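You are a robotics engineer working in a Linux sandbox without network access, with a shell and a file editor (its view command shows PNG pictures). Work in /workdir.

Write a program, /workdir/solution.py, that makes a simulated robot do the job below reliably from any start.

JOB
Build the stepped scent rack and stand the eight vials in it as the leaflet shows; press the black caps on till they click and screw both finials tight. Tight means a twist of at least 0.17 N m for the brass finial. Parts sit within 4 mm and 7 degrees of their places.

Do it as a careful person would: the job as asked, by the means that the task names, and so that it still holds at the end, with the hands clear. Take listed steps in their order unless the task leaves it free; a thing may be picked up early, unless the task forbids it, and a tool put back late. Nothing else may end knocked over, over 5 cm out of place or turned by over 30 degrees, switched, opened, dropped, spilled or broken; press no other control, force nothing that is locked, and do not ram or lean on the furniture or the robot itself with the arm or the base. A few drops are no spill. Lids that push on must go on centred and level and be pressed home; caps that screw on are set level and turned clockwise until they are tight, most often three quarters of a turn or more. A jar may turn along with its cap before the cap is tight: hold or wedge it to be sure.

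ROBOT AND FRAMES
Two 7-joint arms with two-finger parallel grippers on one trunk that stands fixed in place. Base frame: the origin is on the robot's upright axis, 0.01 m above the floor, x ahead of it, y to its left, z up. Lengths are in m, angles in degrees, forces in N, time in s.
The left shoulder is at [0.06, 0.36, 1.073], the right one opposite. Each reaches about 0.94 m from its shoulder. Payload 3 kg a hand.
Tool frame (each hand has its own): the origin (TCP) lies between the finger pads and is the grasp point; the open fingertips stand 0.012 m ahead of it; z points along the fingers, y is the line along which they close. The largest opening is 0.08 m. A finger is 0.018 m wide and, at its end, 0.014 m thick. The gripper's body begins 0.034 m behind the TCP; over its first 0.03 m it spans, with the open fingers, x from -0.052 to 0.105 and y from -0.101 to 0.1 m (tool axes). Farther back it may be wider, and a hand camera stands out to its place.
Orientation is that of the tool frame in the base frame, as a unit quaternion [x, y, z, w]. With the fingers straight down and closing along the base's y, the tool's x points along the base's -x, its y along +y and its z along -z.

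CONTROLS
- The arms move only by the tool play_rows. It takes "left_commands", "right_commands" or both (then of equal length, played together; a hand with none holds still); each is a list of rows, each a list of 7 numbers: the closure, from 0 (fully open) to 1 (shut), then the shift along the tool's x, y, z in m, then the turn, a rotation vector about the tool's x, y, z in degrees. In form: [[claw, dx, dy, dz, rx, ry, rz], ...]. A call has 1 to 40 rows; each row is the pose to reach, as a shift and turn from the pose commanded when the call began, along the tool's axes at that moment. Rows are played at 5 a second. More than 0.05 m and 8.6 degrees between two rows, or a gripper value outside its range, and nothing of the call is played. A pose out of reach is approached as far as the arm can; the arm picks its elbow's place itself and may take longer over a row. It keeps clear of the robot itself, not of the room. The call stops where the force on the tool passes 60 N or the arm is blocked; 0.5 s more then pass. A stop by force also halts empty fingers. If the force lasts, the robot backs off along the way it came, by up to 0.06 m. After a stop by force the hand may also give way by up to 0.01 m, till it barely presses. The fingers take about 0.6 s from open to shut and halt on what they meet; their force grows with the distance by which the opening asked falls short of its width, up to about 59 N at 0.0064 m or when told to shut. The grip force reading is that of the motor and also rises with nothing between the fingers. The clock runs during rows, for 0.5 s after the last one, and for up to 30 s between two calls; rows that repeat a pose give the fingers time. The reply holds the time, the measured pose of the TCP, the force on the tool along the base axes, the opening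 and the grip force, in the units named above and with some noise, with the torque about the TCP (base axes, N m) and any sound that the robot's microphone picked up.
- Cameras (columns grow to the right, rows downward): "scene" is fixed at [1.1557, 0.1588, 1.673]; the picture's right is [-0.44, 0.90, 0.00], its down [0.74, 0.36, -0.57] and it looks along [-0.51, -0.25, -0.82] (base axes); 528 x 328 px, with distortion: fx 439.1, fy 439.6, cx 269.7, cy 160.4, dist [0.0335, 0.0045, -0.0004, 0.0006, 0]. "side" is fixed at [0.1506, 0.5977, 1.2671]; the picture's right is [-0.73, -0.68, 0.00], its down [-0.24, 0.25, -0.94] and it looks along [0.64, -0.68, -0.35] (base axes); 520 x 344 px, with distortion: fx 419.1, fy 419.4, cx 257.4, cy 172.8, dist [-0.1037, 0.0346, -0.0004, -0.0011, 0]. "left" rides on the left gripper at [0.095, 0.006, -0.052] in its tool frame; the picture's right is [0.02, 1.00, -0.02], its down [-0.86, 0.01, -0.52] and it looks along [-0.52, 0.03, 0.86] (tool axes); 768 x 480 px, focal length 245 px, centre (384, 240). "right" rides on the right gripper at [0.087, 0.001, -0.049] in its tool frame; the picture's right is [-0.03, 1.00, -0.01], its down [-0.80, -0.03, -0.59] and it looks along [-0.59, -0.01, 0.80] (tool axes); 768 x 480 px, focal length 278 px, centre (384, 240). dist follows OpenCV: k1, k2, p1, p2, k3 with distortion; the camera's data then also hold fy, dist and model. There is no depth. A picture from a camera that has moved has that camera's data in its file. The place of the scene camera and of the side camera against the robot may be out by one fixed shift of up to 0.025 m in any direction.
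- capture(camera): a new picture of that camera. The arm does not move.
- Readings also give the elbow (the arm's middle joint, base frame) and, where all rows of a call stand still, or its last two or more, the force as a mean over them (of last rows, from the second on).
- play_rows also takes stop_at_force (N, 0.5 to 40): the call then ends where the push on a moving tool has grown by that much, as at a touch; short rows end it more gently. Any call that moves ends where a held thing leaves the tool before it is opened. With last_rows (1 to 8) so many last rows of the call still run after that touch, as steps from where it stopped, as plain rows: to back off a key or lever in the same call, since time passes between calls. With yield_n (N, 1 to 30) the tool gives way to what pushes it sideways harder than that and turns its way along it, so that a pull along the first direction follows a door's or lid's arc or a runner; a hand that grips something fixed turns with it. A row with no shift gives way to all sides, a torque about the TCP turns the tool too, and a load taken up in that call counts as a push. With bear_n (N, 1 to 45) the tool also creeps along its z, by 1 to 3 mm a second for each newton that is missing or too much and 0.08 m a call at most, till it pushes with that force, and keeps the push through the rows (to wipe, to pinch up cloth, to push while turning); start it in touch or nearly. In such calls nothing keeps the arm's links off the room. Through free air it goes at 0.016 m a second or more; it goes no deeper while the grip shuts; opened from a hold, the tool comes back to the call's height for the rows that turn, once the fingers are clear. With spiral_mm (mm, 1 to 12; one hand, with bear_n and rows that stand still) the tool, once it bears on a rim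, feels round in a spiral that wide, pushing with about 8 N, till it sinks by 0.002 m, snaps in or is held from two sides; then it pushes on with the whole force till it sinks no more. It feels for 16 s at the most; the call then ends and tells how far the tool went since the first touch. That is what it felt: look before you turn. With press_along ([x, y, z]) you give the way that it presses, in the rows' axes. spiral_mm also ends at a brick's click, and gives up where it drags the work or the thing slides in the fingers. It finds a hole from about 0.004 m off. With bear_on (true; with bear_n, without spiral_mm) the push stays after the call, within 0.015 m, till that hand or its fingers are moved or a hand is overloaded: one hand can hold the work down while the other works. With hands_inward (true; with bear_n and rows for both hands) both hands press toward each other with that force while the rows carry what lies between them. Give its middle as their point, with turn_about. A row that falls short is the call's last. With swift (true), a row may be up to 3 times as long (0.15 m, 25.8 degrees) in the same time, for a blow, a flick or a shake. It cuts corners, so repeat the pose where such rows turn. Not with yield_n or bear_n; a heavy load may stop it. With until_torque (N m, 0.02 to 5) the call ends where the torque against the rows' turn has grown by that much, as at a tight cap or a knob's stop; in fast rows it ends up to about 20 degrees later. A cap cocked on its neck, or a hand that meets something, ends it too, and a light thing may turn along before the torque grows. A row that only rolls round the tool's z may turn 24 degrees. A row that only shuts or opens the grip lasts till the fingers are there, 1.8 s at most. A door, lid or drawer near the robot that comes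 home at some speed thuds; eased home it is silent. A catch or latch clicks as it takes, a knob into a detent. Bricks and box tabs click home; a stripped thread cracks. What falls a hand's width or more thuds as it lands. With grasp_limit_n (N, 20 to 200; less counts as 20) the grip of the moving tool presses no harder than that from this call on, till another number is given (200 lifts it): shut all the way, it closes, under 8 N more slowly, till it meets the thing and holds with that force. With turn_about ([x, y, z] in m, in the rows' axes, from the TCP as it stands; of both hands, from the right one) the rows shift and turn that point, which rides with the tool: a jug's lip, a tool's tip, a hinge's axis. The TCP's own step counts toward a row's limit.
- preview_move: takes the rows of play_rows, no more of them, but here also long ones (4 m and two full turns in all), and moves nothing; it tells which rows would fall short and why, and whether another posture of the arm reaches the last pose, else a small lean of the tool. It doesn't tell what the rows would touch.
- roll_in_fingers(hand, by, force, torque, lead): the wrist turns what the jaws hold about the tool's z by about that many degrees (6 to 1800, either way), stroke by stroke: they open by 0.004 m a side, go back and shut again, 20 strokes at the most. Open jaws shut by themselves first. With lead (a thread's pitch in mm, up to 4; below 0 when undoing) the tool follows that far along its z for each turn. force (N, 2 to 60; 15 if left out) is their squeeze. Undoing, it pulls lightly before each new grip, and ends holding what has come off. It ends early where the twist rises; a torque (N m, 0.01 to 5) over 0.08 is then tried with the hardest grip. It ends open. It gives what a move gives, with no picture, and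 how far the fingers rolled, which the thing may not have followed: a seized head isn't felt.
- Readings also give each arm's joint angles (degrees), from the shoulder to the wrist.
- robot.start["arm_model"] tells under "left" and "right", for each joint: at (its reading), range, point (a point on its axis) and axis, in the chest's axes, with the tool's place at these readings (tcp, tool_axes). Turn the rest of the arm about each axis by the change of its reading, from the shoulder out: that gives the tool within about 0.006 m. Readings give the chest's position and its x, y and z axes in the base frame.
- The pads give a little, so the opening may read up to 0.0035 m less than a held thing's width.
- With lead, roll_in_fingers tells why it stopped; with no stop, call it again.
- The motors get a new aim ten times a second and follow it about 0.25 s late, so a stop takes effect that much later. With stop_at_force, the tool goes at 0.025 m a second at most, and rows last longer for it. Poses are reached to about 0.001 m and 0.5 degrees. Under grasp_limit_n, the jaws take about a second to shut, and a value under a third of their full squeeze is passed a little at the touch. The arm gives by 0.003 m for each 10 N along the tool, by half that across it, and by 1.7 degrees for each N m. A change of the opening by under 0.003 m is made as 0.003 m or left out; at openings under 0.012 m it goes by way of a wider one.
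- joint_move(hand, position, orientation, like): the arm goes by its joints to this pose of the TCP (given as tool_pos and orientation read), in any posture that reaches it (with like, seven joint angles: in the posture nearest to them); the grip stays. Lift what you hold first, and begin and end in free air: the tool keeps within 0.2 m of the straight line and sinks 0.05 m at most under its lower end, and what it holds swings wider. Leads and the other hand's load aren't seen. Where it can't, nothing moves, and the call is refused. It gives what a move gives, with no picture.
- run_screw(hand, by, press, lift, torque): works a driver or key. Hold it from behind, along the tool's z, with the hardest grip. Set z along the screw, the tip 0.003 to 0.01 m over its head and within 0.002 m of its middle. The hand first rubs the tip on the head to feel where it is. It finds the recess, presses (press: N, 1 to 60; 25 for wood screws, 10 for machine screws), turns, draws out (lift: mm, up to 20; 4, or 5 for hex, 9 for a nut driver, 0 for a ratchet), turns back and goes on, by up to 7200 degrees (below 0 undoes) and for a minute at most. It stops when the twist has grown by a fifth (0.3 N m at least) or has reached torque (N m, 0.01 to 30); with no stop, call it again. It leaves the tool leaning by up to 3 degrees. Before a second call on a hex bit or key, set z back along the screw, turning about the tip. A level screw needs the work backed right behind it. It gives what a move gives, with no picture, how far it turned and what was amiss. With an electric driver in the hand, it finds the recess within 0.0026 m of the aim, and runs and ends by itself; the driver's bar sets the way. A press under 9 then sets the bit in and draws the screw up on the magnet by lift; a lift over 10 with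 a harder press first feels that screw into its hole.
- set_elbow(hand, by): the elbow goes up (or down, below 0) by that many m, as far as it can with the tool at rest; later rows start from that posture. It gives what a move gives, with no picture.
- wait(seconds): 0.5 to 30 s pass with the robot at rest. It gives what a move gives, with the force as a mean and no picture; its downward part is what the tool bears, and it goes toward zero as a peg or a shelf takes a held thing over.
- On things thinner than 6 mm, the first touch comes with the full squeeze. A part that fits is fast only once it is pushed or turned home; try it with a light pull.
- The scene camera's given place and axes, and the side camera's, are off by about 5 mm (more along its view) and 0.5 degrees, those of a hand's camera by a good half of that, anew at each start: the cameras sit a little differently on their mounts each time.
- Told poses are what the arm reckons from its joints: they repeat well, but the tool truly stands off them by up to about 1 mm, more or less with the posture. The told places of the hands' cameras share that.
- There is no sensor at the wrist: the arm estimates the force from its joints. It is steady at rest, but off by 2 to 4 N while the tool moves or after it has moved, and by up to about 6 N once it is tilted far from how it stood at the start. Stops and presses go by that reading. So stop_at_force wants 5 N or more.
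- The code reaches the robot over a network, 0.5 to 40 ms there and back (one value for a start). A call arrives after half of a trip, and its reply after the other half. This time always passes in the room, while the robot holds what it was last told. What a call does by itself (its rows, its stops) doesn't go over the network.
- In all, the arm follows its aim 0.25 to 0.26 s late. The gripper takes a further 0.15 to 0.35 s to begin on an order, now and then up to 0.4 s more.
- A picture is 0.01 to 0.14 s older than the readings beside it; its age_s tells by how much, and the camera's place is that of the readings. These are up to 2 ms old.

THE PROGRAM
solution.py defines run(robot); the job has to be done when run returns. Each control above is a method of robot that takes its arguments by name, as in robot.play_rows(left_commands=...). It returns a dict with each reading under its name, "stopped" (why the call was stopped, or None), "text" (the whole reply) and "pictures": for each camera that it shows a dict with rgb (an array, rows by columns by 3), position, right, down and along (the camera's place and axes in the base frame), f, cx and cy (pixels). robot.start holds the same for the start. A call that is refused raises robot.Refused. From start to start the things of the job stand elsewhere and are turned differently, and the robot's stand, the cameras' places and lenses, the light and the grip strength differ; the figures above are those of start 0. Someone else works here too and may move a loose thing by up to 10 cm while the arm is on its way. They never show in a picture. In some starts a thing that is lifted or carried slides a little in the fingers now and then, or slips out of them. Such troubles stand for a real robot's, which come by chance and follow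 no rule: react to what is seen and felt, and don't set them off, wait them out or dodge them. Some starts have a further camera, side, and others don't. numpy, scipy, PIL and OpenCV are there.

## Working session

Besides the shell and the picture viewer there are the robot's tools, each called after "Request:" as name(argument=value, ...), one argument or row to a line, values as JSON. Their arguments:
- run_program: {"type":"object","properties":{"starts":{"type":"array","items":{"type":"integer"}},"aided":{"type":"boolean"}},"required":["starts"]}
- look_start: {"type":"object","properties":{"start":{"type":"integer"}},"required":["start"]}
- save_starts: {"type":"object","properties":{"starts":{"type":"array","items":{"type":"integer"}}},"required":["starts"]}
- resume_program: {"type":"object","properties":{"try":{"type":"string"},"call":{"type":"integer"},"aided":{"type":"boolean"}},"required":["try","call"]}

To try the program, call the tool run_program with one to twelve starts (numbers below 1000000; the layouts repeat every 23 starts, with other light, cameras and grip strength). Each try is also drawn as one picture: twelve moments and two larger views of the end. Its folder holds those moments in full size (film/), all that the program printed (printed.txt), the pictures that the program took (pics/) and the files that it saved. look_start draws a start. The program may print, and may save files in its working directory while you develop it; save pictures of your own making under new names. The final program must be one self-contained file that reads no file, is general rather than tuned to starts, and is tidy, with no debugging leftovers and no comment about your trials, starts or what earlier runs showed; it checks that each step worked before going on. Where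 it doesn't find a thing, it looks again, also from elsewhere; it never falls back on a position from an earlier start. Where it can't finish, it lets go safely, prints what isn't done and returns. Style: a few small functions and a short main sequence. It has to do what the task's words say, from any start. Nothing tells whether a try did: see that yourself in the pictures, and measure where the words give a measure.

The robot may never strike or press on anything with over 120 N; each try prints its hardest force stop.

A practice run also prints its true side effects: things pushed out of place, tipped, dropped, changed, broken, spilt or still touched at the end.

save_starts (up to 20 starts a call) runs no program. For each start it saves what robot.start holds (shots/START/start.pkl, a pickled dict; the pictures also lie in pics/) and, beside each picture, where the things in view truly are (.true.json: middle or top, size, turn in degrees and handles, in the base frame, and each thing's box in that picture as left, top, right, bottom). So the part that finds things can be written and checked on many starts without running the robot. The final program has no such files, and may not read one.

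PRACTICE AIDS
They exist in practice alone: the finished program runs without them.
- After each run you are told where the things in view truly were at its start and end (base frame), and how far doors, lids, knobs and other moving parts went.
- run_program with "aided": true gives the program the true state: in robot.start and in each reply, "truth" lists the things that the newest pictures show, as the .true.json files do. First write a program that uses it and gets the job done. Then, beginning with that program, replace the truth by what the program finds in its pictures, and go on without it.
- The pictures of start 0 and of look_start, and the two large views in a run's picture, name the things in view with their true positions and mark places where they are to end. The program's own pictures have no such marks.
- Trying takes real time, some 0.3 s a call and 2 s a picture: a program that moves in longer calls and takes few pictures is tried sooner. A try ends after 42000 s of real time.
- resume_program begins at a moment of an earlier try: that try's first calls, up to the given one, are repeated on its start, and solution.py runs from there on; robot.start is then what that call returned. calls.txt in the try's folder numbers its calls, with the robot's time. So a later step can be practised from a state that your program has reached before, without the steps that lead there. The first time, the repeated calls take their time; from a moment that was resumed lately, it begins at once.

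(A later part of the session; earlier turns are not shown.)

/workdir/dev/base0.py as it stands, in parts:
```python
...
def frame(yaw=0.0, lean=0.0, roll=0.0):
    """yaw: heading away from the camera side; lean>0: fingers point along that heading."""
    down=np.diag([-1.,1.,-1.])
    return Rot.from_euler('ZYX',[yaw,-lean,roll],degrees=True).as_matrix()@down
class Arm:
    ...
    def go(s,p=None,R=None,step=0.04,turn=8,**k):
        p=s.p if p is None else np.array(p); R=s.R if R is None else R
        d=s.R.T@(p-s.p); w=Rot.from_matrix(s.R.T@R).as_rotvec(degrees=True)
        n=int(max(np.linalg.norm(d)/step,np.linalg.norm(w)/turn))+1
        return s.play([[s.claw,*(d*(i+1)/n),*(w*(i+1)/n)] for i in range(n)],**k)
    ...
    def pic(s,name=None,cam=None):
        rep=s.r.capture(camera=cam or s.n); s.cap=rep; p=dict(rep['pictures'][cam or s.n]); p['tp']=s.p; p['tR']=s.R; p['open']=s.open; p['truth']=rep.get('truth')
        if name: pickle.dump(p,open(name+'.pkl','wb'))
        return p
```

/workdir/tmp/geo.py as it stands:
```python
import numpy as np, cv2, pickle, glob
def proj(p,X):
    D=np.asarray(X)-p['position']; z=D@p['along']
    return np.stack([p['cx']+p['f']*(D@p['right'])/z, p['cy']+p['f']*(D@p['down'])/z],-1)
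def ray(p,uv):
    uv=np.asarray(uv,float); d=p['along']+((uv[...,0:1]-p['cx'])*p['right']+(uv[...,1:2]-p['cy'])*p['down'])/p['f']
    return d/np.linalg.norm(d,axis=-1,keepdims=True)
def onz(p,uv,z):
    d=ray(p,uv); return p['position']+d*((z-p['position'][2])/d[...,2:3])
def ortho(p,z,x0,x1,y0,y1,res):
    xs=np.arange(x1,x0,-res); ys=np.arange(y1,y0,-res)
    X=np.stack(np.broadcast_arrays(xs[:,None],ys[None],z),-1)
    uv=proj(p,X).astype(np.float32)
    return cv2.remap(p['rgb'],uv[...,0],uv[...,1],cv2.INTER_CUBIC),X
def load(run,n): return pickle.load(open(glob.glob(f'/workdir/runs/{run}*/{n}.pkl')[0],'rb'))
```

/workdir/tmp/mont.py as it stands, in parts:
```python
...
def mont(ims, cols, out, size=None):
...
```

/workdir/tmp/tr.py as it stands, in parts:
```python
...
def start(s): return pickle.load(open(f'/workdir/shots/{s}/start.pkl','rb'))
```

View /workdir/tmp/m1.png

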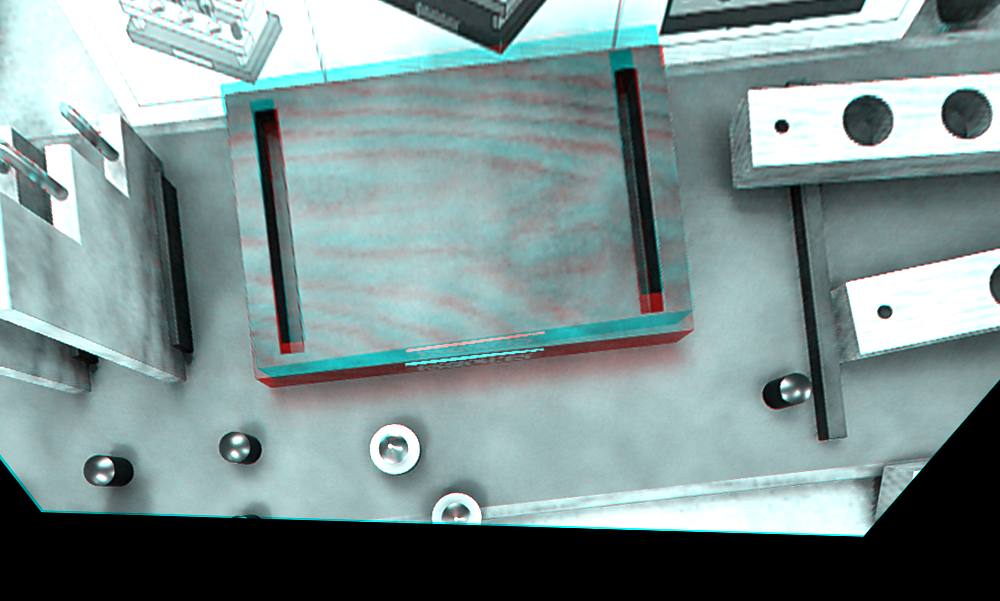

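```bash
cd /workdir/tmp; cat > ba.py <<'E'
from geo import *
from scipy.optimize import least_squares
from scipy.spatial.transform import Rotation as Rot
import itertools
def axes(p):
    A=np.stack([p['right'],p['down'],p['along']],1); u,_,vt=np.linalg.svd(A); return u@vt
def corr(p,x):
    A=axes(p); B=A@Rot.from_rotvec(x[3:6]).as_matrix()
    q=dict(p); q['position']=p['position']+A@x[:3]; q['right'],q['down'],q['along']=B.T
    if len(x)>6: q['f']=p['f']+x[6]
    q['cx']=p['cx']-0.5; q['cy']=p['cy']-0.5
    if len(x)>7: q['cx']+=x[7]; q['cy']+=x[8]
    return q
def matches(P):
    sift=cv2.SIFT_create(2500,contrastThreshold=0.02); K=[sift.detectAndCompute(cv2.cvtColor(p['rgb'],cv2.COLOR_RGB2GRAY),None) for p in P]
    M=[]; bf=cv2.BFMatcher()
    for i,j in itertools.combinations(range(len(P)),2):
        m=[a for a,b in bf.knnMatch(K[i][1],K[j][1],k=2) if a.distance<0.75*b.distance]
        if len(m)<8: continue
        a=np.array([K[i][0][k.queryIdx].pt for k in m])-0.25; b=np.array([K[j][0][k.trainIdx].pt for k in m])-0.25
        e=epi(P[i],P[j],a,b); ok=(abs(e)<10)&(np.linalg.norm(a-b,axis=1)>4)
        if ok.sum()>=8: M.append((i,j,a[ok],b[ok]))
    return M
def epi(p,q,a,b):
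    ra,rb=ray(p,a),ray(q,b); t=q['position']-p['position']; t/=np.linalg.norm(t)
    na,nb=np.cross(t,ra),np.cross(t,rb)
    return p['f']*(na*rb).sum(1)/np.sqrt((na**2).sum(1)+(nb**2).sum(1)+1e-9)
def solve(P,M,n=6):
    def res(x):
        Q=[corr(p,x) for p in P]; return np.concatenate([epi(Q[i],Q[j],a,b) for i,j,a,b in M])
    x=np.zeros(n)
    for s in (2,0.4):
        r=least_squares(res,x,loss='cauchy',f_scale=s,x_scale=np.array([.003]*3+[.005]*3+[1]*3)[:n]); x=r.x
    return x,r.fun
def perview(P,M,x):
    Q0=[corr(p,x) for p in P]
    def mk(z):
        Q=[]
        for q,d in zip(Q0,z.reshape(-1,6)):
            q=dict(q); R=Rot.from_rotvec(d[3:]*0.002).as_matrix(); q['position']=q['position']+d[:3]*0.001
            for k in('right','down','along'): q[k]=R@q[k]
            Q.append(q)
        return Q
    def res(z):
        Q=mk(z); e=np.concatenate([epi(Q[i],Q[j],a,b) for i,j,a,b in M])/0.3
        return np.r_[np.sign(e)*np.sqrt(np.log1p(e*e))*0.6,z]
    r=least_squares(res,np.zeros(6*len(P)),max_nfev=12); Q=mk(r.x)
    print('per view',np.median(abs(np.concatenate([epi(Q[i],Q[j],a,b) for i,j,a,b in M]))))
    print((r.x.reshape(-1,6)*[1,1,1,.115,.115,.115]).round(2)); return Q
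if __name__=='__main__':
    np.set_printoptions(precision=4,suppress=True)
    P=[load('005','v%02d'%k) for k in range(20)]
    M=matches(P); print(len(M),sum(len(m[2]) for m in M))
    for n in (9,6):
        x,f=solve(P,M,n); print(x,np.median(abs(f)))
    for sub in ([0,1,2,3,4],[5,6,7,8,9,10],[11,12,13,14,15,16,17,18]):
        print(solve(P,[m for m in M if m[0] in sub and m[1] in sub])[0])
    Q=perview(P,M,x)
    pickle.dump((x,[corr(p,x) for p in P],Q),open('cal5.pkl','wb'))
    for p in P[:6]: print(p['tR'].T@(p['position']-p['tp']),p['tR'].T@p['along'])
E
time python3 ba.py
```

```text
128 5171
[-0.0014  0.002   0.0029 -0.0007  0.0011  0.0005  0.7248  0.2477  0.7557] 0.23779770555964966
[-0.0016  0.002   0.0034  0.0017  0.0008  0.0005] 0.24083103007593348
[-0.002   0.0019  0.0038  0.0018  0.0009  0.0014]
[-0.0013  0.001   0.0044 -0.0003 -0.0001  0.0006]
[-0.0019  0.0011  0.004   0.0015  0.0018  0.0006]
per view 0.1730771728687802
[[ 0.39  0.11  0.1  -0.02  0.03  0.03]
 [-0.29  0.04 -0.2   0.01 -0.04  0.03]
 [ 0.25  0.12 -0.37  0.01  0.03  0.02]
 [ 0.04  0.16 -0.34  0.05 -0.05  0.02]
 [ 0.26  0.17 -0.18 -0.06  0.04 -0.  ]
 [ 0.3  -0.4   0.17  0.03  0.03 -0.01]
 [ 0.38  0.01  0.13 -0.02  0.01 -0.03]
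 [-0.05  0.03  0.25 -0.04 -0.02  0.03]
 [ 0.14 -0.15  0.31 -0.03  0.02  0.01]
 [-0.02 -0.43  0.64  0.01  0.02  0.  ]
 [-0.09 -0.08 -0.06  0.02  0.    0.02]
 [-0.3   0.61 -0.22  0.04 -0.04 -0.03]
 [-0.3   0.27  0.03  0.02 -0.   -0.03]
 [ 0.05  0.2  -0.54  0.03 -0.06 -0.02]
 [ 0.42 -0.3   0.14  0.01  0.09  0.02]
 [-0.    0.13  0.1   0.01  0.01 -0.01]
 [-0.45 -0.26  0.19  0.01 -0.03  0.  ]
 [-0.52 -0.25  0.22  0.04 -0.   -0.02]
 [-0.08 -0.14  0.05  0.05 -0.   -0.04]
 [-0.14  0.18 -0.44 -0.03 -0.04 -0.01]]
[ 0.0865  0.0011 -0.0494] [-0.5927 -0.0119  0.8054]
[ 0.0862  0.0012 -0.0489] [-0.593  -0.0125  0.8052]
[ 0.0864  0.0011 -0.0492] [-0.5933 -0.0124  0.805 ]
[ 0.0864  0.001  -0.0494] [-0.5917 -0.0106  0.806 ]
[ 0.0864  0.0011 -0.0493] [-0.5943 -0.012   0.8042]
[ 0.0862  0.0007 -0.0491] [-0.5948 -0.0107  0.8038]
real	0m23.828s
user	0m30.823s
sys	0m0.360s
```

```bash
cd /workdir/tmp; cat >> geo.py <<'E'
def plane(p,O,U,V,ur,vr,res,grid=0.01,gain=1.3):
    us=np.arange(ur[0],ur[1],res); vs=np.arange(vr[1],vr[0],-res)
    X=np.array(O)+us[None,:,None]*np.array(U)+vs[:,None,None]*np.array(V)
    uv=proj(p,X).astype(np.float32); o=cv2.remap(p['rgb'],uv[...,0],uv[...,1],cv2.INTER_CUBIC)[...,::-1]
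    o=np.clip(o*gain,0,255).astype(np.uint8).copy()
    if grid:
        for u in np.arange(np.ceil(ur[0]/grid)*grid,ur[1],grid):
            c=int(round((u-ur[0])/res)); cv2.putText(o,'%d'%round(u*1000),(c-8,10),0,0.35,(0,255,0))
            for v in np.arange(np.ceil(vr[0]/grid)*grid,vr[1],grid):
                r=int(round((vr[1]-v)/res)); cv2.drawMarker(o,(c,r),(0,255,0),0,5)
                cv2.putText(o,'%d'%round(v*1000),(0,r+3),0,0.35,(0,255,0))
    return o
E
python3 -c "
from geo import *; from mont import *
x,P,Q=pickle.load(open('cal5.pkl','rb'))
a=np.radians(6.3); u=np.array([np.cos(a),np.sin(a),0]); v=np.array([-u[1],u[0],0]); Z=np.array([0,0,1.])
ims=[plane(Q[k],np.array([.776,.078,.8182])-0.005*v,u,Z,(-.07,.07),(-.01,.115),0.00025) for k in (11,12)]
ims+=[plane(Q[10],[.781,0.008,.836],u,v,(-.075,.075),(-.05,.05),0.00025,gain=2)]
a=np.radians(4); u=np.array([np.cos(a),np.sin(a),0]); v=np.array([-u[1],u[0],0])
ims+=[plane(Q[8],[.84,-.324,.839],-v,u,(-.115,.025),(-.04,.04),0.00025)]
ims+=[plane(Q[18],[.633,.104,.8182],[1,0,0],Z,(-.03,.06),(-.015,.065),0.00018)]
ims+=[plane(Q[16],[.671,-.047,.8182],[0,-1,0],Z,(-.04,.04),(-.03,.05),0.00018)]
mont(ims,3,'m1.png')
"
```

```text
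(no output)
```

View /workdir/tmp/m1.png

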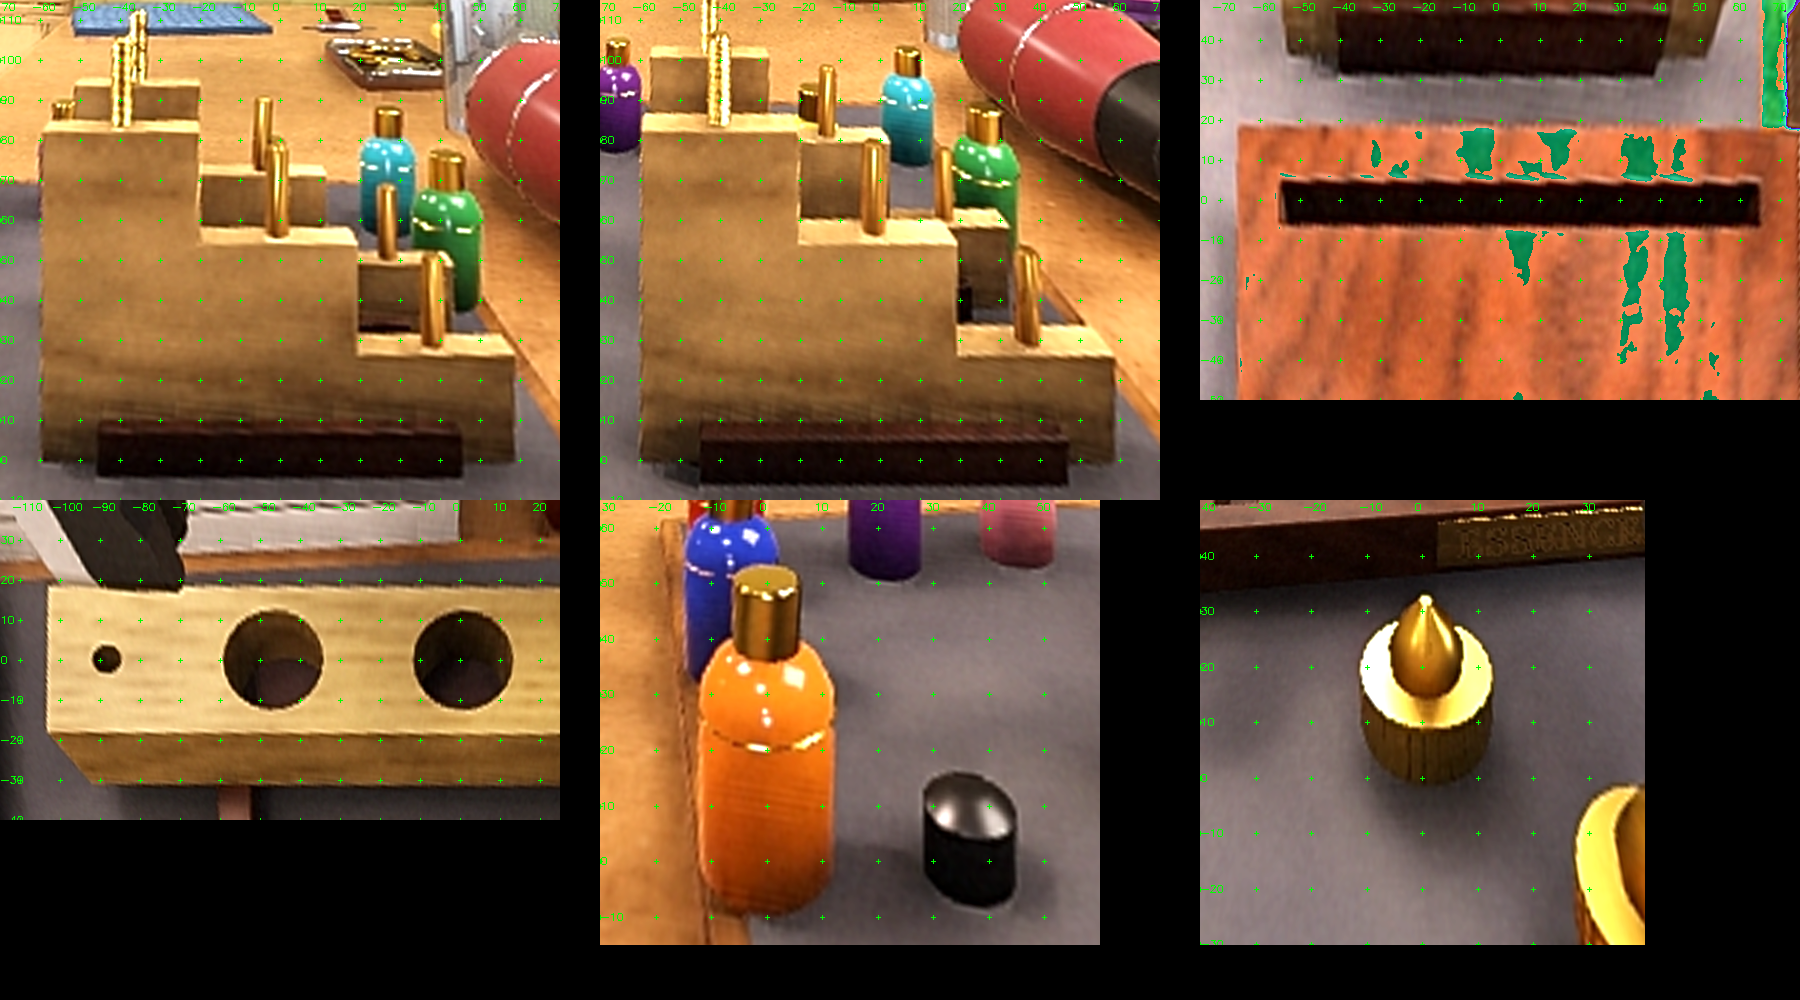

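```bash
cd /workdir
cat dev/base0.py > solution.py; cat >> solution.py <<'E'
def reach(n,p,R):
    d=R.T@(np.array([0.06,0.36 if n=='left' else -0.36,1.073])-(p-0.207*R[:,2]))
    return np.hypot(d[2],np.hypot(d[0],d[1])-0.088)
def run(robot):
    L=Arm(robot,'left'); R=Arm(robot,'right')
    T=robot.start['truth']; pickle.dump(T,open('truth.pkl','wb'))
    sd=[t for t in T if 'side' in t['name']]; z=sd[0]['foot_top_z'][0]
    rl=[t for t in T if 'rail' in t['name']]
    cy=0.45*np.mean([t['centre'][1] for t in rl])+0.55*np.mean([t['centre'][1] for t in sd]); a=np.degrees(np.arctan2(cy+0.22,1.7))
    cx=np.mean([t['centre'][0] for t in sd])+0.2*np.radians(a)
    B=Rot.from_euler('z',a,degrees=True).as_matrix(); O=np.array([cx,cy,z])
    L.go([0.45,0.45,1.15],frame(0,0))
    for k,(p,y,l) in enumerate([([0.62,-0.35,1.15],10,-5),([0.62,-0.05,1.15],-10,-5),([0.70,-0.2,1.17],0,-15)]):
        R.go(p,frame(y,l)); R.pic('o%d'%k)
    k=0
    for A,p,y,l in [(R,(-.10,-.25,.20),0,-10),(R,(-.05,-.15,.20),-60,-15),(R,(0.01,-.12,.14),0,25),(R,(-.11,0,.19),0,-10),(R,(-.10,.08,.20),70,0),(None,0,0,0),(L,(-.11,.15,.21),0,-10),(L,(-.10,.30,.20),0,-10),(L,(-.06,.30,.21),-80,-5)]:
        if A is None: R.go([0.45,-0.5,1.15],frame(0,0)); continue
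        p=O+B@p; F=frame(y+a,l); S=np.array([0.06,0.36 if A is L else -0.36,p[2]])
        while reach(A.n,p,F)>0.70: p=p+0.01*(S-p)
        A.go(p,F); A.pic('s%d'%k); k+=1
E
```

```text
(no output)
```

Request:
run_program(
  starts=[1,3,4,5,7,8,9,11,14,16,19,21],
  aided=true,
)

```text
start 1: the program ran to its end; ended at 30 s after 24 calls; force stops 0; side effects: none; picture: runs/006_start1/film.png
truly, at the start (base frame, m): stepped side middle [0.761, -0.104, 0.874], turned 85.0 degrees; stepped side middle [0.765, -0.053, 0.874], turned 85.0 degrees; three well rail middle [0.751, -0.495, 0.835], turned 88.0 degrees; red essence vial middle [0.652, 0.075, 0.847], turned 12.0 degrees; green essence vial middle [0.82, -0.003, 0.847], turned -91.0 degrees; orange essence vial middle [0.708, 0.024, 0.847], turned -30.0 degrees; three well rail middle [0.63, -0.488, 0.835], turned 78.0 degrees; pink essence vial middle [0.663, -0.042, 0.847], turned 162.0 degrees; yellow essence vial middle [0.752, 0.043, 0.847], turned -1.0 degrees; teal essence vial middle [0.699, 0.068, 0.847], turned -170.0 degrees; two well rail middle [0.686, -0.493, 0.835], turned 83.0 degrees; purple essence vial middle [0.769, -0.007, 0.847], turned 10.0 degrees; blue essence vial middle [0.657, 0.006, 0.847], turned -158.0 degrees; black pin cap middle [0.604, -0.08, 0.821], turned -12.0 degrees; black pin cap middle [0.6, -0.289, 0.829], turned 122.0 degrees; black pin cap middle [0.635, -0.232, 0.829], turned 85.0 degrees
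truly, at the end (base frame, m): stepped side middle [0.761, -0.104, 0.874], turned 85.0 degrees; stepped side middle [0.765, -0.053, 0.874], turned 85.0 degrees; three well rail middle [0.751, -0.495, 0.835], turned 88.0 degrees; red essence vial middle [0.652, 0.075, 0.847], turned 12.0 degrees; green essence vial middle [0.82, -0.003, 0.847], turned -91.0 degrees; orange essence vial middle [0.708, 0.024, 0.847], turned -30.0 degrees; three well rail middle [0.63, -0.488, 0.835], turned 78.0 degrees; pink essence vial middle [0.663, -0.042, 0.847], turned 162.0 degrees; yellow essence vial middle [0.752, 0.043, 0.847], turned -1.0 degrees; teal essence vial middle [0.699, 0.068, 0.847], turned -170.0 degrees; two well rail middle [0.686, -0.493, 0.835], turned 83.0 degrees; purple essence vial middle [0.769, -0.007, 0.847], turned 10.0 degrees; blue essence vial middle [0.657, 0.006, 0.847], turned -158.0 degrees; black pin cap middle [0.604, -0.08, 0.821], turned -12.0 degrees; black pin cap middle [0.6, -0.289, 0.829], turned 122.0 degrees; black pin cap middle [0.635, -0.232, 0.829], turned 85.0 degrees

start 3: the program ran to its end; ended at 31 s after 24 calls; force stops 0; side effects: none; picture: runs/006_start3/film.png
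truly, at the start (base frame, m): stepped side middle [0.747, 0.059, 0.889], turned 91.0 degrees; stepped side middle [0.747, 0.111, 0.889], turned 91.0 degrees; three well rail middle [0.718, -0.348, 0.85], turned 91.0 degrees; red essence vial middle [0.694, 0.215, 0.862], turned -86.0 degrees; teal essence vial middle [0.726, 0.158, 0.862], turned 127.0 degrees; purple essence vial middle [0.744, 0.235, 0.862], turned 129.0 degrees; three well rail middle [0.611, -0.389, 0.846], turned 94.0 degrees; pink essence vial middle [0.684, 0.152, 0.862], turned -72.0 degrees; orange essence vial middle [0.782, 0.173, 0.862], turned 73.0 degrees; green essence vial middle [0.628, 0.2, 0.862], turned -2.0 degrees; two well rail middle [0.779, -0.335, 0.85], turned 84.0 degrees; yellow essence vial middle [0.623, 0.114, 0.862], turned 46.0 degrees; blue essence vial middle [0.618, 0.16, 0.862], turned 152.0 degrees; black pin cap middle [0.588, -0.074, 0.836], turned -88.0 degrees; black pin cap middle [0.656, 0.071, 0.844], turned 166.0 degrees; black pin cap middle [0.59, -0.168, 0.836], turned -8.0 degrees
truly, at the end (base frame, m): stepped side middle [0.747, 0.059, 0.889], turned 91.0 degrees; stepped side middle [0.747, 0.111, 0.889], turned 91.0 degrees; three well rail middle [0.718, -0.348, 0.85], turned 91.0 degrees; red essence vial middle [0.694, 0.215, 0.862], turned -86.0 degrees; teal essence vial middle [0.726, 0.158, 0.862], turned 127.0 degrees; purple essence vial middle [0.744, 0.235, 0.862], turned 129.0 degrees; three well rail middle [0.611, -0.389, 0.846], turned 94.0 degrees; pink essence vial middle [0.684, 0.152, 0.862], turned -72.0 degrees; orange essence vial middle [0.782, 0.173, 0.862], turned 73.0 degrees; green essence vial middle [0.628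, 0.2, 0.862], turned -2.0 degrees; two well rail middle [0.779, -0.335, 0.85], turned 84.0 degrees; yellow essence vial middle [0.623, 0.114, 0.862], turned 46.0 degrees; blue essence vial middle [0.618, 0.16, 0.862], turned 152.0 degrees; black pin cap middle [0.588, -0.074, 0.836], turned -88.0 degrees; black pin cap middle [0.656, 0.071, 0.844], turned 166.0 degrees; black pin cap middle [0.59, -0.168, 0.836], turned -8.0 degrees

start 4: the program ran to its end; ended at 33 s after 24 calls; force stops 0; side effects: none; picture: runs/006_start4/film.png
truly, at the start (base frame, m): stepped side middle [0.778, -0.038, 0.885], turned 94.0 degrees; stepped side middle [0.766, 0.031, 0.885], turned 96.0 degrees; three well rail middle [0.773, -0.41, 0.848], turned 103.0 degrees; red essence vial middle [0.705, 0.069, 0.859], turned 44.0 degrees; purple essence vial middle [0.691, 0.152, 0.859], turned -67.0 degrees; teal essence vial middle [0.647, 0.152, 0.859], turned 3.0 degrees; three well rail middle [0.71, -0.401, 0.848], turned 107.0 degrees; yellow essence vial middle [0.733, 0.147, 0.859], turned 165.0 degrees; pink essence vial middle [0.816, 0.086, 0.859], turned -20.0 degrees; blue essence vial middle [0.659, 0.09, 0.859], turned -94.0 degrees; two well rail middle [0.864, -0.387, 0.848], turned 103.0 degrees; orange essence vial middle [0.754, 0.11, 0.859], turned 177.0 degrees; green essence vial middle [0.808, 0.145, 0.859], turned -124.0 degrees; black pin cap middle [0.636, -0.224, 0.834], turned 0.0 degrees; black pin cap middle [0.71, -0.272, 0.841], turned -158.0 degrees; black pin cap middle [0.641, -0.07, 0.841], turned -52.0 degrees
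truly, at the end (base frame, m): stepped side middle [0.778, -0.038, 0.885], turned 94.0 degrees; stepped side middle [0.766, 0.031, 0.885], turned 96.0 degrees; three well rail middle [0.773, -0.41, 0.848], turned 103.0 degrees; red essence vial middle [0.705, 0.069, 0.859], turned 44.0 degrees; purple essence vial middle [0.691, 0.152, 0.859], turned -67.0 degrees; teal essence vial middle [0.647, 0.152, 0.859], turned 3.0 degrees; three well rail middle [0.71, -0.401, 0.848], turned 107.0 degrees; yellow essence vial middle [0.733, 0.147, 0.859], turned 165.0 degrees; pink essence vial middle [0.816, 0.086, 0.859], turned -20.0 degrees; blue essence vial middle [0.659, 0.09, 0.859], turned -94.0 degrees; two well rail middle [0.864, -0.387, 0.848], turned 103.0 degrees; orange essence vial middle [0.754, 0.11, 0.859], turned 177.0 degrees; green essence vial middle [0.808, 0.145, 0.859], turned -124.0 degrees; black pin cap middle [0.636, -0.224, 0.834], turned 0.0 degrees; black pin cap middle [0.71, -0.272, 0.841], turned -158.0 degrees; black pin cap middle [0.641, -0.07, 0.841], turned -52.0 degrees

start 5: the program ran to its end; ended at 30 s after 24 calls; force stops 0; side effects: none; picture: runs/006_start5/film.png
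truly, at the start (base frame, m): stepped side middle [0.835, 0.139, 0.886], turned 97.0 degrees; stepped side middle [0.819, 0.163, 0.886], turned 95.0 degrees; three well rail middle [0.929, -0.231, 0.85], turned -80.0 degrees; red essence vial middle [0.78, 0.252, 0.861], turned 4.0 degrees; green essence vial middle [0.709, 0.18, 0.861], turned 9.0 degrees; teal essence vial middle [0.706, 0.304, 0.861], turned 31.0 degrees; three well rail middle [0.787, -0.269, 0.85], turned 101.0 degrees; orange essence vial middle [0.842, 0.325, 0.861], turned 49.0 degrees; yellow essence vial middle [0.746, 0.27, 0.861], turned 68.0 degrees; blue essence vial middle [0.806, 0.277, 0.861], turned 40.0 degrees; two well rail middle [0.857, -0.243, 0.85], turned -85.0 degrees; pink essence vial middle [0.892, 0.243, 0.861], turned 20.0 degrees; purple essence vial middle [0.692, 0.246, 0.861], turned 178.0 degrees; black pin cap middle [0.684, 0.084, 0.836], turned 148.0 degrees; black pin cap middle [0.731, 0.075, 0.844], turned 164.0 degrees; black pin cap middle [0.701, -0.07, 0.836], turned 164.0 degrees
truly, at the end (base frame, m): stepped side middle [0.835, 0.139, 0.886], turned 97.0 degrees; stepped side middle [0.819, 0.163, 0.886], turned 95.0 degrees; three well rail middle [0.929, -0.231, 0.85], turned -80.0 degrees; red essence vial middle [0.78, 0.252, 0.861], turned 4.0 degrees; green essence vial middle [0.709, 0.18, 0.861], turned 9.0 degrees; teal essence vial middle [0.706, 0.304, 0.861], turned 31.0 degrees; three well rail middle [0.787, -0.269, 0.85], turned 101.0 degrees; orange essence vial middle [0.842, 0.325, 0.861], turned 49.0 degrees; yellow essence vial middle [0.746, 0.27, 0.861], turned 68.0 degrees; blue essence vial middle [0.806, 0.277,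 0.861], turned 40.0 degrees; two well rail middle [0.857, -0.243, 0.85], turned -85.0 degrees; pink essence vial middle [0.892, 0.243, 0.861], turned 20.0 degrees; purple essence vial middle [0.692, 0.246, 0.861], turned 178.0 degrees; black pin cap middle [0.684, 0.084, 0.836], turned 148.0 degrees; black pin cap middle [0.731, 0.075, 0.844], turned 164.0 degrees; black pin cap middle [0.701, -0.07, 0.836], turned 164.0 degrees

start 7: the program ran to its end; ended at 29 s after 24 calls; force stops 0; side effects: none; picture: runs/006_start7/film.png
truly, at the start (base frame, m): stepped side middle [0.754, 0.044, 0.875], turned 91.0 degrees; stepped side middle [0.756, 0.096, 0.875], turned 94.0 degrees; three well rail middle [0.817, -0.349, 0.837], turned 91.0 degrees; red essence vial middle [0.726, 0.168, 0.848], turned -82.0 degrees; teal essence vial middle [0.689, 0.123, 0.848], turned -56.0 degrees; purple essence vial middle [0.792, 0.214, 0.848], turned 160.0 degrees; three well rail middle [0.656, -0.356, 0.837], turned 90.0 degrees; pink essence vial middle [0.679, 0.181, 0.848], turned 103.0 degrees; orange essence vial middle [0.747, 0.125, 0.848], turned 39.0 degrees; green essence vial middle [0.651, 0.11, 0.848], turned -77.0 degrees; two well rail middle [0.734, -0.378, 0.837], turned 106.0 degrees; yellow essence vial middle [0.619, 0.144, 0.848], turned 29.0 degrees; blue essence vial middle [0.792, 0.164, 0.848], turned 151.0 degrees; black pin cap middle [0.768, 0.003, 0.83], turned 167.0 degrees; black pin cap middle [0.599, 0.059, 0.823], turned -129.0 degrees; black pin cap middle [0.654, -0.096, 0.83], turned 114.0 degrees
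truly, at the end (base frame, m): stepped side middle [0.754, 0.044, 0.875], turned 91.0 degrees; stepped side middle [0.756, 0.096, 0.875], turned 94.0 degrees; three well rail middle [0.817, -0.349, 0.837], turned 91.0 degrees; red essence vial middle [0.726, 0.168, 0.848], turned -82.0 degrees; teal essence vial middle [0.689, 0.123, 0.848], turned -56.0 degrees; purple essence vial middle [0.792, 0.214, 0.848], turned 160.0 degrees; three well rail middle [0.656, -0.356, 0.837], turned 90.0 degrees; pink essence vial middle [0.679, 0.181, 0.848], turned 103.0 degrees; orange essence vial middle [0.747, 0.125, 0.848], turned 39.0 degrees; green essence vial middle [0.651, 0.11, 0.848], turned -77.0 degrees; two well rail middle [0.734, -0.378, 0.837], turned 106.0 degrees; yellow essence vial middle [0.619, 0.144, 0.848], turned 29.0 degrees; blue essence vial middle [0.792, 0.164, 0.848], turned 151.0 degrees; black pin cap middle [0.768, 0.003, 0.83], turned 167.0 degrees; black pin cap middle [0.599, 0.059, 0.823], turned -129.0 degrees; black pin cap middle [0.654, -0.096, 0.83], turned 114.0 degrees

start 8: the program ran to its end; ended at 30 s after 24 calls; force stops 0; side effects: none; picture: runs/006_start8/film.png
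truly, at the start (base frame, m): stepped side middle [0.818, -0.184, 0.869], turned 87.0 degrees; stepped side middle [0.821, -0.136, 0.869], turned 87.0 degrees; three well rail middle [0.83, -0.565, 0.833], turned 87.0 degrees; red essence vial middle [0.706, 0.004, 0.844], turned -69.0 degrees; purple essence vial middle [0.693, -0.091, 0.844], turned 59.0 degrees; teal essence vial middle [0.75, -0.1, 0.844], turned -135.0 degrees; three well rail middle [0.692, -0.565, 0.833], turned 102.0 degrees; orange essence vial middle [0.83, -0.035, 0.844], turned -166.0 degrees; green essence vial middle [0.763, -0.043, 0.844], turned -80.0 degrees; pink essence vial middle [0.888, -0.075, 0.844], turned 15.0 degrees; two well rail middle [0.773, -0.547, 0.833], turned 88.0 degrees; blue essence vial middle [0.876, -0.041, 0.844], turned -120.0 degrees; yellow essence vial middle [0.73, -0.061, 0.844], turned 108.0 degrees; black pin cap middle [0.649, -0.342, 0.819], turned -50.0 degrees; black pin cap middle [0.682, -0.354, 0.827], turned 104.0 degrees; black pin cap middle [0.649, -0.414, 0.819], turned 2.0 degrees
truly, at the end (base frame, m): stepped side middle [0.818, -0.184, 0.869], turned 87.0 degrees; stepped side middle [0.821, -0.136, 0.869], turned 87.0 degrees; three well rail middle [0.83, -0.565, 0.833], turned 87.0 degrees; red essence vial middle [0.706, 0.004, 0.844], turned -69.0 degrees; purple essence vial middle [0.693, -0.091, 0.844], turned 59.0 degrees; teal essence vial middle [0.75, -0.1, 0.844], turned -135.0 degrees; three well rail middle [0.692, -0.565, 0.833], turned 102.0 degrees; orange essence vial middle [0.83, -0.035, 0.844], turned -166.0 degrees; green essence vial middle [0.763, -0.043, 0.844], turned -80.0 degrees; pink essence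 vial middle [0.888, -0.075, 0.844], turned 15.0 degrees; two well rail middle [0.773, -0.547, 0.833], turned 88.0 degrees; blue essence vial middle [0.876, -0.041, 0.844], turned -120.0 degrees; yellow essence vial middle [0.73, -0.061, 0.844], turned 108.0 degrees; black pin cap middle [0.649, -0.342, 0.819], turned -50.0 degrees; black pin cap middle [0.682, -0.354, 0.827], turned 104.0 degrees; black pin cap middle [0.649, -0.414, 0.819], turned 2.0 degrees

start 9: the program ran to its end; ended at 28 s after 24 calls; force stops 0; side effects: none; picture: runs/006_start9/film.png
truly, at the start (base frame, m): stepped side middle [0.72, -0.127, 0.886], turned 90.0 degrees; stepped side middle [0.711, -0.101, 0.886], turned 95.0 degrees; three well rail middle [0.702, -0.502, 0.848], turned -85.0 degrees; red essence vial middle [0.823, -0.044, 0.838], turned 90.0 degrees; green essence vial middle [0.596, 0.033, 0.859], turned 153.0 degrees; blue essence vial middle [0.755, -0.035, 0.859], turned 60.0 degrees; three well rail middle [0.587, -0.539, 0.845], turned -79.0 degrees; yellow essence vial middle [0.6, -0.05, 0.859], turned 10.0 degrees; pink essence vial middle [0.606, -0.01, 0.859], turned -12.0 degrees; teal essence vial middle [0.696, 0.0, 0.859], turned -85.0 degrees; two well rail middle [0.768, -0.525, 0.848], turned 91.0 degrees; purple essence vial middle [0.658, -0.054, 0.859], turned -95.0 degrees; orange essence vial middle [0.762, 0.05, 0.859], turned 97.0 degrees; black pin cap middle [0.584, -0.145, 0.842], turned 180.0 degrees; black pin cap middle [0.603, -0.319, 0.842], turned -90.0 degrees; black pin cap middle [0.626, -0.161, 0.842], turned -81.0 degrees
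truly, at the end (base frame, m): stepped side middle [0.72, -0.127, 0.886], turned 90.0 degrees; stepped side middle [0.711, -0.101, 0.886], turned 95.0 degrees; three well rail middle [0.702, -0.502, 0.848], turned -85.0 degrees; red essence vial middle [0.823, -0.044, 0.838], turned 90.0 degrees; green essence vial middle [0.596, 0.033, 0.859], turned 153.0 degrees; blue essence vial middle [0.755, -0.035, 0.859], turned 60.0 degrees; three well rail middle [0.587, -0.539, 0.845], turned -79.0 degrees; yellow essence vial middle [0.6, -0.05, 0.859], turned 10.0 degrees; pink essence vial middle [0.606, -0.01, 0.859], turned -12.0 degrees; teal essence vial middle [0.696, 0.0, 0.859], turned -85.0 degrees; two well rail middle [0.768, -0.525, 0.848], turned 91.0 degrees; purple essence vial middle [0.658, -0.054, 0.859], turned -95.0 degrees; orange essence vial middle [0.762, 0.05, 0.859], turned 97.0 degrees; black pin cap middle [0.584, -0.145, 0.842], turned 180.0 degrees; black pin cap middle [0.603, -0.319, 0.842], turned -90.0 degrees; black pin cap middle [0.626, -0.161, 0.842], turned -81.0 degrees

start 11: the program ran to its end; ended at 29 s after 24 calls; force stops 0; side effects: none; picture: runs/006_start11/film.png
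truly, at the start (base frame, m): stepped side middle [0.789, -0.044, 0.881], turned 93.0 degrees; stepped side middle [0.783, -0.019, 0.881], turned 91.0 degrees; three well rail middle [0.76, -0.471, 0.842], turned 93.0 degrees; red essence vial middle [0.816, 0.106, 0.854], turned -77.0 degrees; purple essence vial middle [0.637, 0.015, 0.854], turned -172.0 degrees; teal essence vial middle [0.843, 0.076, 0.854], turned 75.0 degrees; three well rail middle [0.662, -0.449, 0.838], turned 80.0 degrees; orange essence vial middle [0.756, 0.083, 0.854], turned 39.0 degrees; green essence vial middle [0.717, 0.091, 0.854], turned 66.0 degrees; pink essence vial middle [0.663, 0.128, 0.854], turned -120.0 degrees; two well rail middle [0.844, -0.449, 0.842], turned -87.0 degrees; blue essence vial middle [0.72, 0.053, 0.854], turned 31.0 degrees; yellow essence vial middle [0.78, 0.147, 0.854], turned 176.0 degrees; black pin cap middle [0.697, -0.161, 0.836], turned -30.0 degrees; black pin cap middle [0.654, -0.287, 0.836], turned 179.0 degrees; black pin cap middle [0.642, -0.063, 0.836], turned -169.0 degrees
truly, at the end (base frame, m): stepped side middle [0.789, -0.044, 0.881], turned 93.0 degrees; stepped side middle [0.783, -0.019, 0.881], turned 91.0 degrees; three well rail middle [0.76, -0.471, 0.842], turned 93.0 degrees; red essence vial middle [0.816, 0.106, 0.854], turned -77.0 degrees; purple essence vial middle [0.637, 0.015, 0.854], turned -172.0 degrees; teal essence vial middle [0.843, 0.076, 0.854], turned 75.0 degrees; three well rail middle [0.662, -0.449, 0.838], turned 80.0 degrees; orange essence vial middle [0.756, 0.083, 0.854], turned 39.0 degrees; green essence vial middle [0.717, 0.091, 0.854], turned 66.0 degrees; pink essence vial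 middle [0.663, 0.128, 0.854], turned -120.0 degrees; two well rail middle [0.844, -0.449, 0.842], turned -87.0 degrees; blue essence vial middle [0.72, 0.053, 0.854], turned 31.0 degrees; yellow essence vial middle [0.78, 0.147, 0.854], turned 176.0 degrees; black pin cap middle [0.697, -0.161, 0.836], turned -30.0 degrees; black pin cap middle [0.654, -0.287, 0.836], turned 179.0 degrees; black pin cap middle [0.642, -0.063, 0.836], turned -169.0 degrees

start 14: the program ran to its end; ended at 28 s after 24 calls; force stops 0; side effects: none; picture: runs/006_start14/film.png
truly, at the start (base frame, m): stepped side middle [0.694, -0.127, 0.873], turned 90.0 degrees; stepped side middle [0.695, -0.078, 0.873], turned 90.0 degrees; three well rail middle [0.649, -0.514, 0.835], turned 84.0 degrees; red essence vial middle [0.589, -0.014, 0.846], turned 15.0 degrees; teal essence vial middle [0.61, -0.07, 0.846], turned -15.0 degrees; purple essence vial middle [0.719, -0.03, 0.846], turned -8.0 degrees; three well rail middle [0.542, -0.526, 0.829], turned 98.0 degrees; pink essence vial middle [0.748, 0.011, 0.846], turned 111.0 degrees; orange essence vial middle [0.701, 0.047, 0.846], turned -58.0 degrees; green essence vial middle [0.631, 0.016, 0.846], turned -4.0 degrees; two well rail middle [0.726, -0.52, 0.835], turned -90.0 degrees; yellow essence vial middle [0.642, -0.021, 0.846], turned -45.0 degrees; blue essence vial middle [0.562, -0.036, 0.846], turned -87.0 degrees; black pin cap middle [0.583, -0.209, 0.829], turned 96.0 degrees; black pin cap middle [0.553, -0.077, 0.829], turned 142.0 degrees; black pin cap middle [0.616, -0.11, 0.829], turned -173.0 degrees
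truly, at the end (base frame, m): stepped side middle [0.694, -0.127, 0.873], turned 90.0 degrees; stepped side middle [0.695, -0.078, 0.873], turned 90.0 degrees; three well rail middle [0.649, -0.514, 0.835], turned 84.0 degrees; red essence vial middle [0.589, -0.014, 0.846], turned 15.0 degrees; teal essence vial middle [0.61, -0.07, 0.846], turned -15.0 degrees; purple essence vial middle [0.719, -0.03, 0.846], turned -8.0 degrees; three well rail middle [0.542, -0.526, 0.829], turned 98.0 degrees; pink essence vial middle [0.748, 0.011, 0.846], turned 111.0 degrees; orange essence vial middle [0.701, 0.047, 0.846], turned -58.0 degrees; green essence vial middle [0.631, 0.016, 0.846], turned -4.0 degrees; two well rail middle [0.726, -0.52, 0.835], turned -90.0 degrees; yellow essence vial middle [0.642, -0.021, 0.846], turned -45.0 degrees; blue essence vial middle [0.562, -0.036, 0.846], turned -87.0 degrees; black pin cap middle [0.583, -0.209, 0.829], turned 96.0 degrees; black pin cap middle [0.553, -0.077, 0.829], turned 142.0 degrees; black pin cap middle [0.616, -0.11, 0.829], turned -173.0 degrees

start 16: the program ran to its end; ended at 30 s after 24 calls; force stops 0; side effects: none; picture: runs/006_start16/film.png
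truly, at the start (base frame, m): stepped side middle [0.823, 0.097, 0.877], turned 90.0 degrees; stepped side middle [0.815, 0.175, 0.877], turned 95.0 degrees; three well rail middle [0.819, -0.298, 0.838], turned 82.0 degrees; red essence vial middle [0.688, 0.24, 0.85], turned 92.0 degrees; green essence vial middle [0.677, 0.273, 0.85], turned 1.0 degrees; orange essence vial middle [0.86, 0.217, 0.85], turned 47.0 degrees; three well rail middle [0.713, -0.351, 0.833], turned 105.0 degrees; pink essence vial middle [0.811, 0.229, 0.85], turned 67.0 degrees; yellow essence vial middle [0.806, 0.265, 0.85], turned 53.0 degrees; teal essence vial middle [0.75, 0.212, 0.85], turned 54.0 degrees; two well rail middle [0.886, -0.29, 0.838], turned 90.0 degrees; purple essence vial middle [0.844, 0.273, 0.85], turned -63.0 degrees; blue essence vial middle [0.697, 0.188, 0.85], turned -47.0 degrees; black pin cap middle [0.675, 0.144, 0.832], turned -114.0 degrees; black pin cap middle [0.657, 0.082, 0.824], turned 76.0 degrees; black pin cap middle [0.667, 0.001, 0.824], turned 8.0 degrees
truly, at the end (base frame, m): stepped side middle [0.823, 0.097, 0.877], turned 90.0 degrees; stepped side middle [0.815, 0.175, 0.877], turned 95.0 degrees; three well rail middle [0.819, -0.298, 0.838], turned 82.0 degrees; red essence vial middle [0.688, 0.24, 0.85], turned 92.0 degrees; green essence vial middle [0.677, 0.273, 0.85], turned 1.0 degrees; orange essence vial middle [0.86, 0.217, 0.85], turned 47.0 degrees; three well rail middle [0.713, -0.351, 0.833], turned 105.0 degrees; pink essence vial middle [0.811, 0.229, 0.85], turned 67.0 degrees; yellow essence vial middle [0.806, 0.265, 0.85], turned 53.0 degrees; teal essence vial middle [0.75, 0.212, 0.85], turned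 54.0 degrees; two well rail middle [0.886, -0.29, 0.838], turned 90.0 degrees; purple essence vial middle [0.844, 0.273, 0.85], turned -63.0 degrees; blue essence vial middle [0.697, 0.188, 0.85], turned -47.0 degrees; black pin cap middle [0.675, 0.144, 0.832], turned -114.0 degrees; black pin cap middle [0.657, 0.082, 0.824], turned 76.0 degrees; black pin cap middle [0.667, 0.001, 0.824], turned 8.0 degrees

start 19: the program ran to its end; ended at 30 s after 24 calls; force stops 0; side effects: none; picture: runs/006_start19/film.png
truly, at the start (base frame, m): stepped side middle [0.796, -0.203, 0.887], turned 84.0 degrees; stepped side middle [0.814, -0.14, 0.887], turned 83.0 degrees; three well rail middle [0.799, -0.58, 0.85], turned 74.0 degrees; red essence vial middle [0.681, -0.102, 0.861], turned -66.0 degrees; purple essence vial middle [0.737, -0.089, 0.861], turned -59.0 degrees; teal essence vial middle [0.761, -0.036, 0.861], turned 48.0 degrees; three well rail middle [0.648, -0.595, 0.85], turned 90.0 degrees; yellow essence vial middle [0.819, -0.074, 0.861], turned -78.0 degrees; pink essence vial middle [0.708, -0.143, 0.861], turned -88.0 degrees; blue essence vial middle [0.696, -0.011, 0.861], turned 2.0 degrees; two well rail middle [0.736, -0.575, 0.85], turned -104.0 degrees; orange essence vial middle [0.869, -0.067, 0.861], turned -113.0 degrees; green essence vial middle [0.842, -0.1, 0.861], turned 112.0 degrees; black pin cap middle [0.646, -0.168, 0.836], turned -170.0 degrees; black pin cap middle [0.652, -0.254, 0.844], turned 132.0 degrees; black pin cap middle [0.691, -0.18, 0.844], turned -59.0 degrees
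truly, at the end (base frame, m): stepped side middle [0.796, -0.203, 0.887], turned 84.0 degrees; stepped side middle [0.814, -0.14, 0.887], turned 83.0 degrees; three well rail middle [0.799, -0.58, 0.85], turned 74.0 degrees; red essence vial middle [0.681, -0.102, 0.861], turned -66.0 degrees; purple essence vial middle [0.737, -0.089, 0.861], turned -59.0 degrees; teal essence vial middle [0.761, -0.036, 0.861], turned 48.0 degrees; three well rail middle [0.648, -0.595, 0.85], turned 90.0 degrees; yellow essence vial middle [0.819, -0.074, 0.861], turned -78.0 degrees; pink essence vial middle [0.708, -0.143, 0.861], turned -88.0 degrees; blue essence vial middle [0.696, -0.011, 0.861], turned 2.0 degrees; two well rail middle [0.736, -0.575, 0.85], turned -104.0 degrees; orange essence vial middle [0.869, -0.067, 0.861], turned -113.0 degrees; green essence vial middle [0.842, -0.1, 0.861], turned 112.0 degrees; black pin cap middle [0.646, -0.168, 0.836], turned -170.0 degrees; black pin cap middle [0.652, -0.254, 0.844], turned 132.0 degrees; black pin cap middle [0.691, -0.18, 0.844], turned -59.0 degrees

start 21: the program ran to its end; ended at 28 s after 24 calls; force stops 0; side effects: none; picture: runs/006_start21/film.png
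truly, at the start (base frame, m): stepped side middle [0.773, 0.023, 0.887], turned 96.0 degrees; stepped side middle [0.764, 0.09, 0.887], turned 95.0 degrees; three well rail middle [0.767, -0.364, 0.85], turned 71.0 degrees; red essence vial middle [0.622, 0.153, 0.861], turned -80.0 degrees; teal essence vial middle [0.774, 0.206, 0.861], turned -36.0 degrees; purple essence vial middle [0.703, 0.141, 0.861], turned 41.0 degrees; three well rail middle [0.691, -0.434, 0.849], turned -68.0 degrees; pink essence vial middle [0.648, 0.212, 0.861], turned -161.0 degrees; orange essence vial middle [0.778, 0.151, 0.861], turned 113.0 degrees; green essence vial middle [0.693, 0.185, 0.861], turned 149.0 degrees; two well rail middle [0.843, -0.328, 0.85], turned -98.0 degrees; yellow essence vial middle [0.744, 0.176, 0.861], turned 28.0 degrees; blue essence vial middle [0.647, 0.112, 0.861], turned 0.0 degrees; black pin cap middle [0.681, -0.061, 0.843], turned -164.0 degrees; black pin cap middle [0.678, 0.058, 0.843], turned -18.0 degrees; black pin cap middle [0.637, -0.25, 0.836], turned 65.0 degrees
truly, at the end (base frame, m): stepped side middle [0.773, 0.023, 0.887], turned 96.0 degrees; stepped side middle [0.764, 0.09, 0.887], turned 95.0 degrees; three well rail middle [0.767, -0.364, 0.85], turned 71.0 degrees; red essence vial middle [0.622, 0.153, 0.861], turned -80.0 degrees; teal essence vial middle [0.774, 0.206, 0.861], turned -36.0 degrees; purple essence vial middle [0.703, 0.141, 0.861], turned 41.0 degrees; three well rail middle [0.691, -0.434, 0.849], turned -68.0 degrees; pink essence vial middle [0.648, 0.212, 0.861], turned -161.0 degrees; orange essence vial middle [0.778, 0.151, 0.861], turned 113.0 degrees; green essence vial middle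 [0.693, 0.185, 0.861], turned 149.0 degrees; two well rail middle [0.843, -0.328, 0.85], turned -98.0 degrees; yellow essence vial middle [0.744, 0.176, 0.861], turned 28.0 degrees; blue essence vial middle [0.647, 0.112, 0.861], turned 0.0 degrees; black pin cap middle [0.681, -0.061, 0.843], turned -164.0 degrees; black pin cap middle [0.678, 0.058, 0.843], turned -18.0 degrees; black pin cap middle [0.637, -0.25, 0.836], turned 65.0 degrees
```

```bash
cd /workdir; ls -l --time-style=full-iso runs/006_start*/printed.txt | awk '{print $7,$9}' | sort | cut -c1-8,19-40 | tr '\n' ' '; df -h . | tail -1; cd tmp; python3 -c "
from geo import *; from mont import *
ims=[]
for s,n in [(9,'s6'),(9,'s7'),(14,'s0'),(5,'s5'),(8,'s3'),(7,'s4')]:
    i=load('006_start%d/'%s+'../006_start%d'%s,n)['rgb'][::-1,::-1,::-1].copy(); cv2.putText(i,str(s)+n,(5,20),0,0.7,(0,255,255),2); ims.append(i)
mont(ims,3,'m1.png',(640,400))
"
```

```text
10:03:53 runs/006_start3/print 10:03:53 runs/006_start21/prin 10:03:53 runs/006_start5/print 10:04:10 runs/006_start19/prin 10:04:42 runs/006_start8/print 10:04:59 runs/006_start4/print 10:05:00 runs/006_start14/prin 10:05:02 runs/006_start11/prin 10:05:32 runs/006_start1/print 10:05:51 runs/006_start7/print 10:05:52 runs/006_start9/print 10:05:54 runs/006_start16/prin /dev/vda        252G  1.9G   80G   3% /
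```

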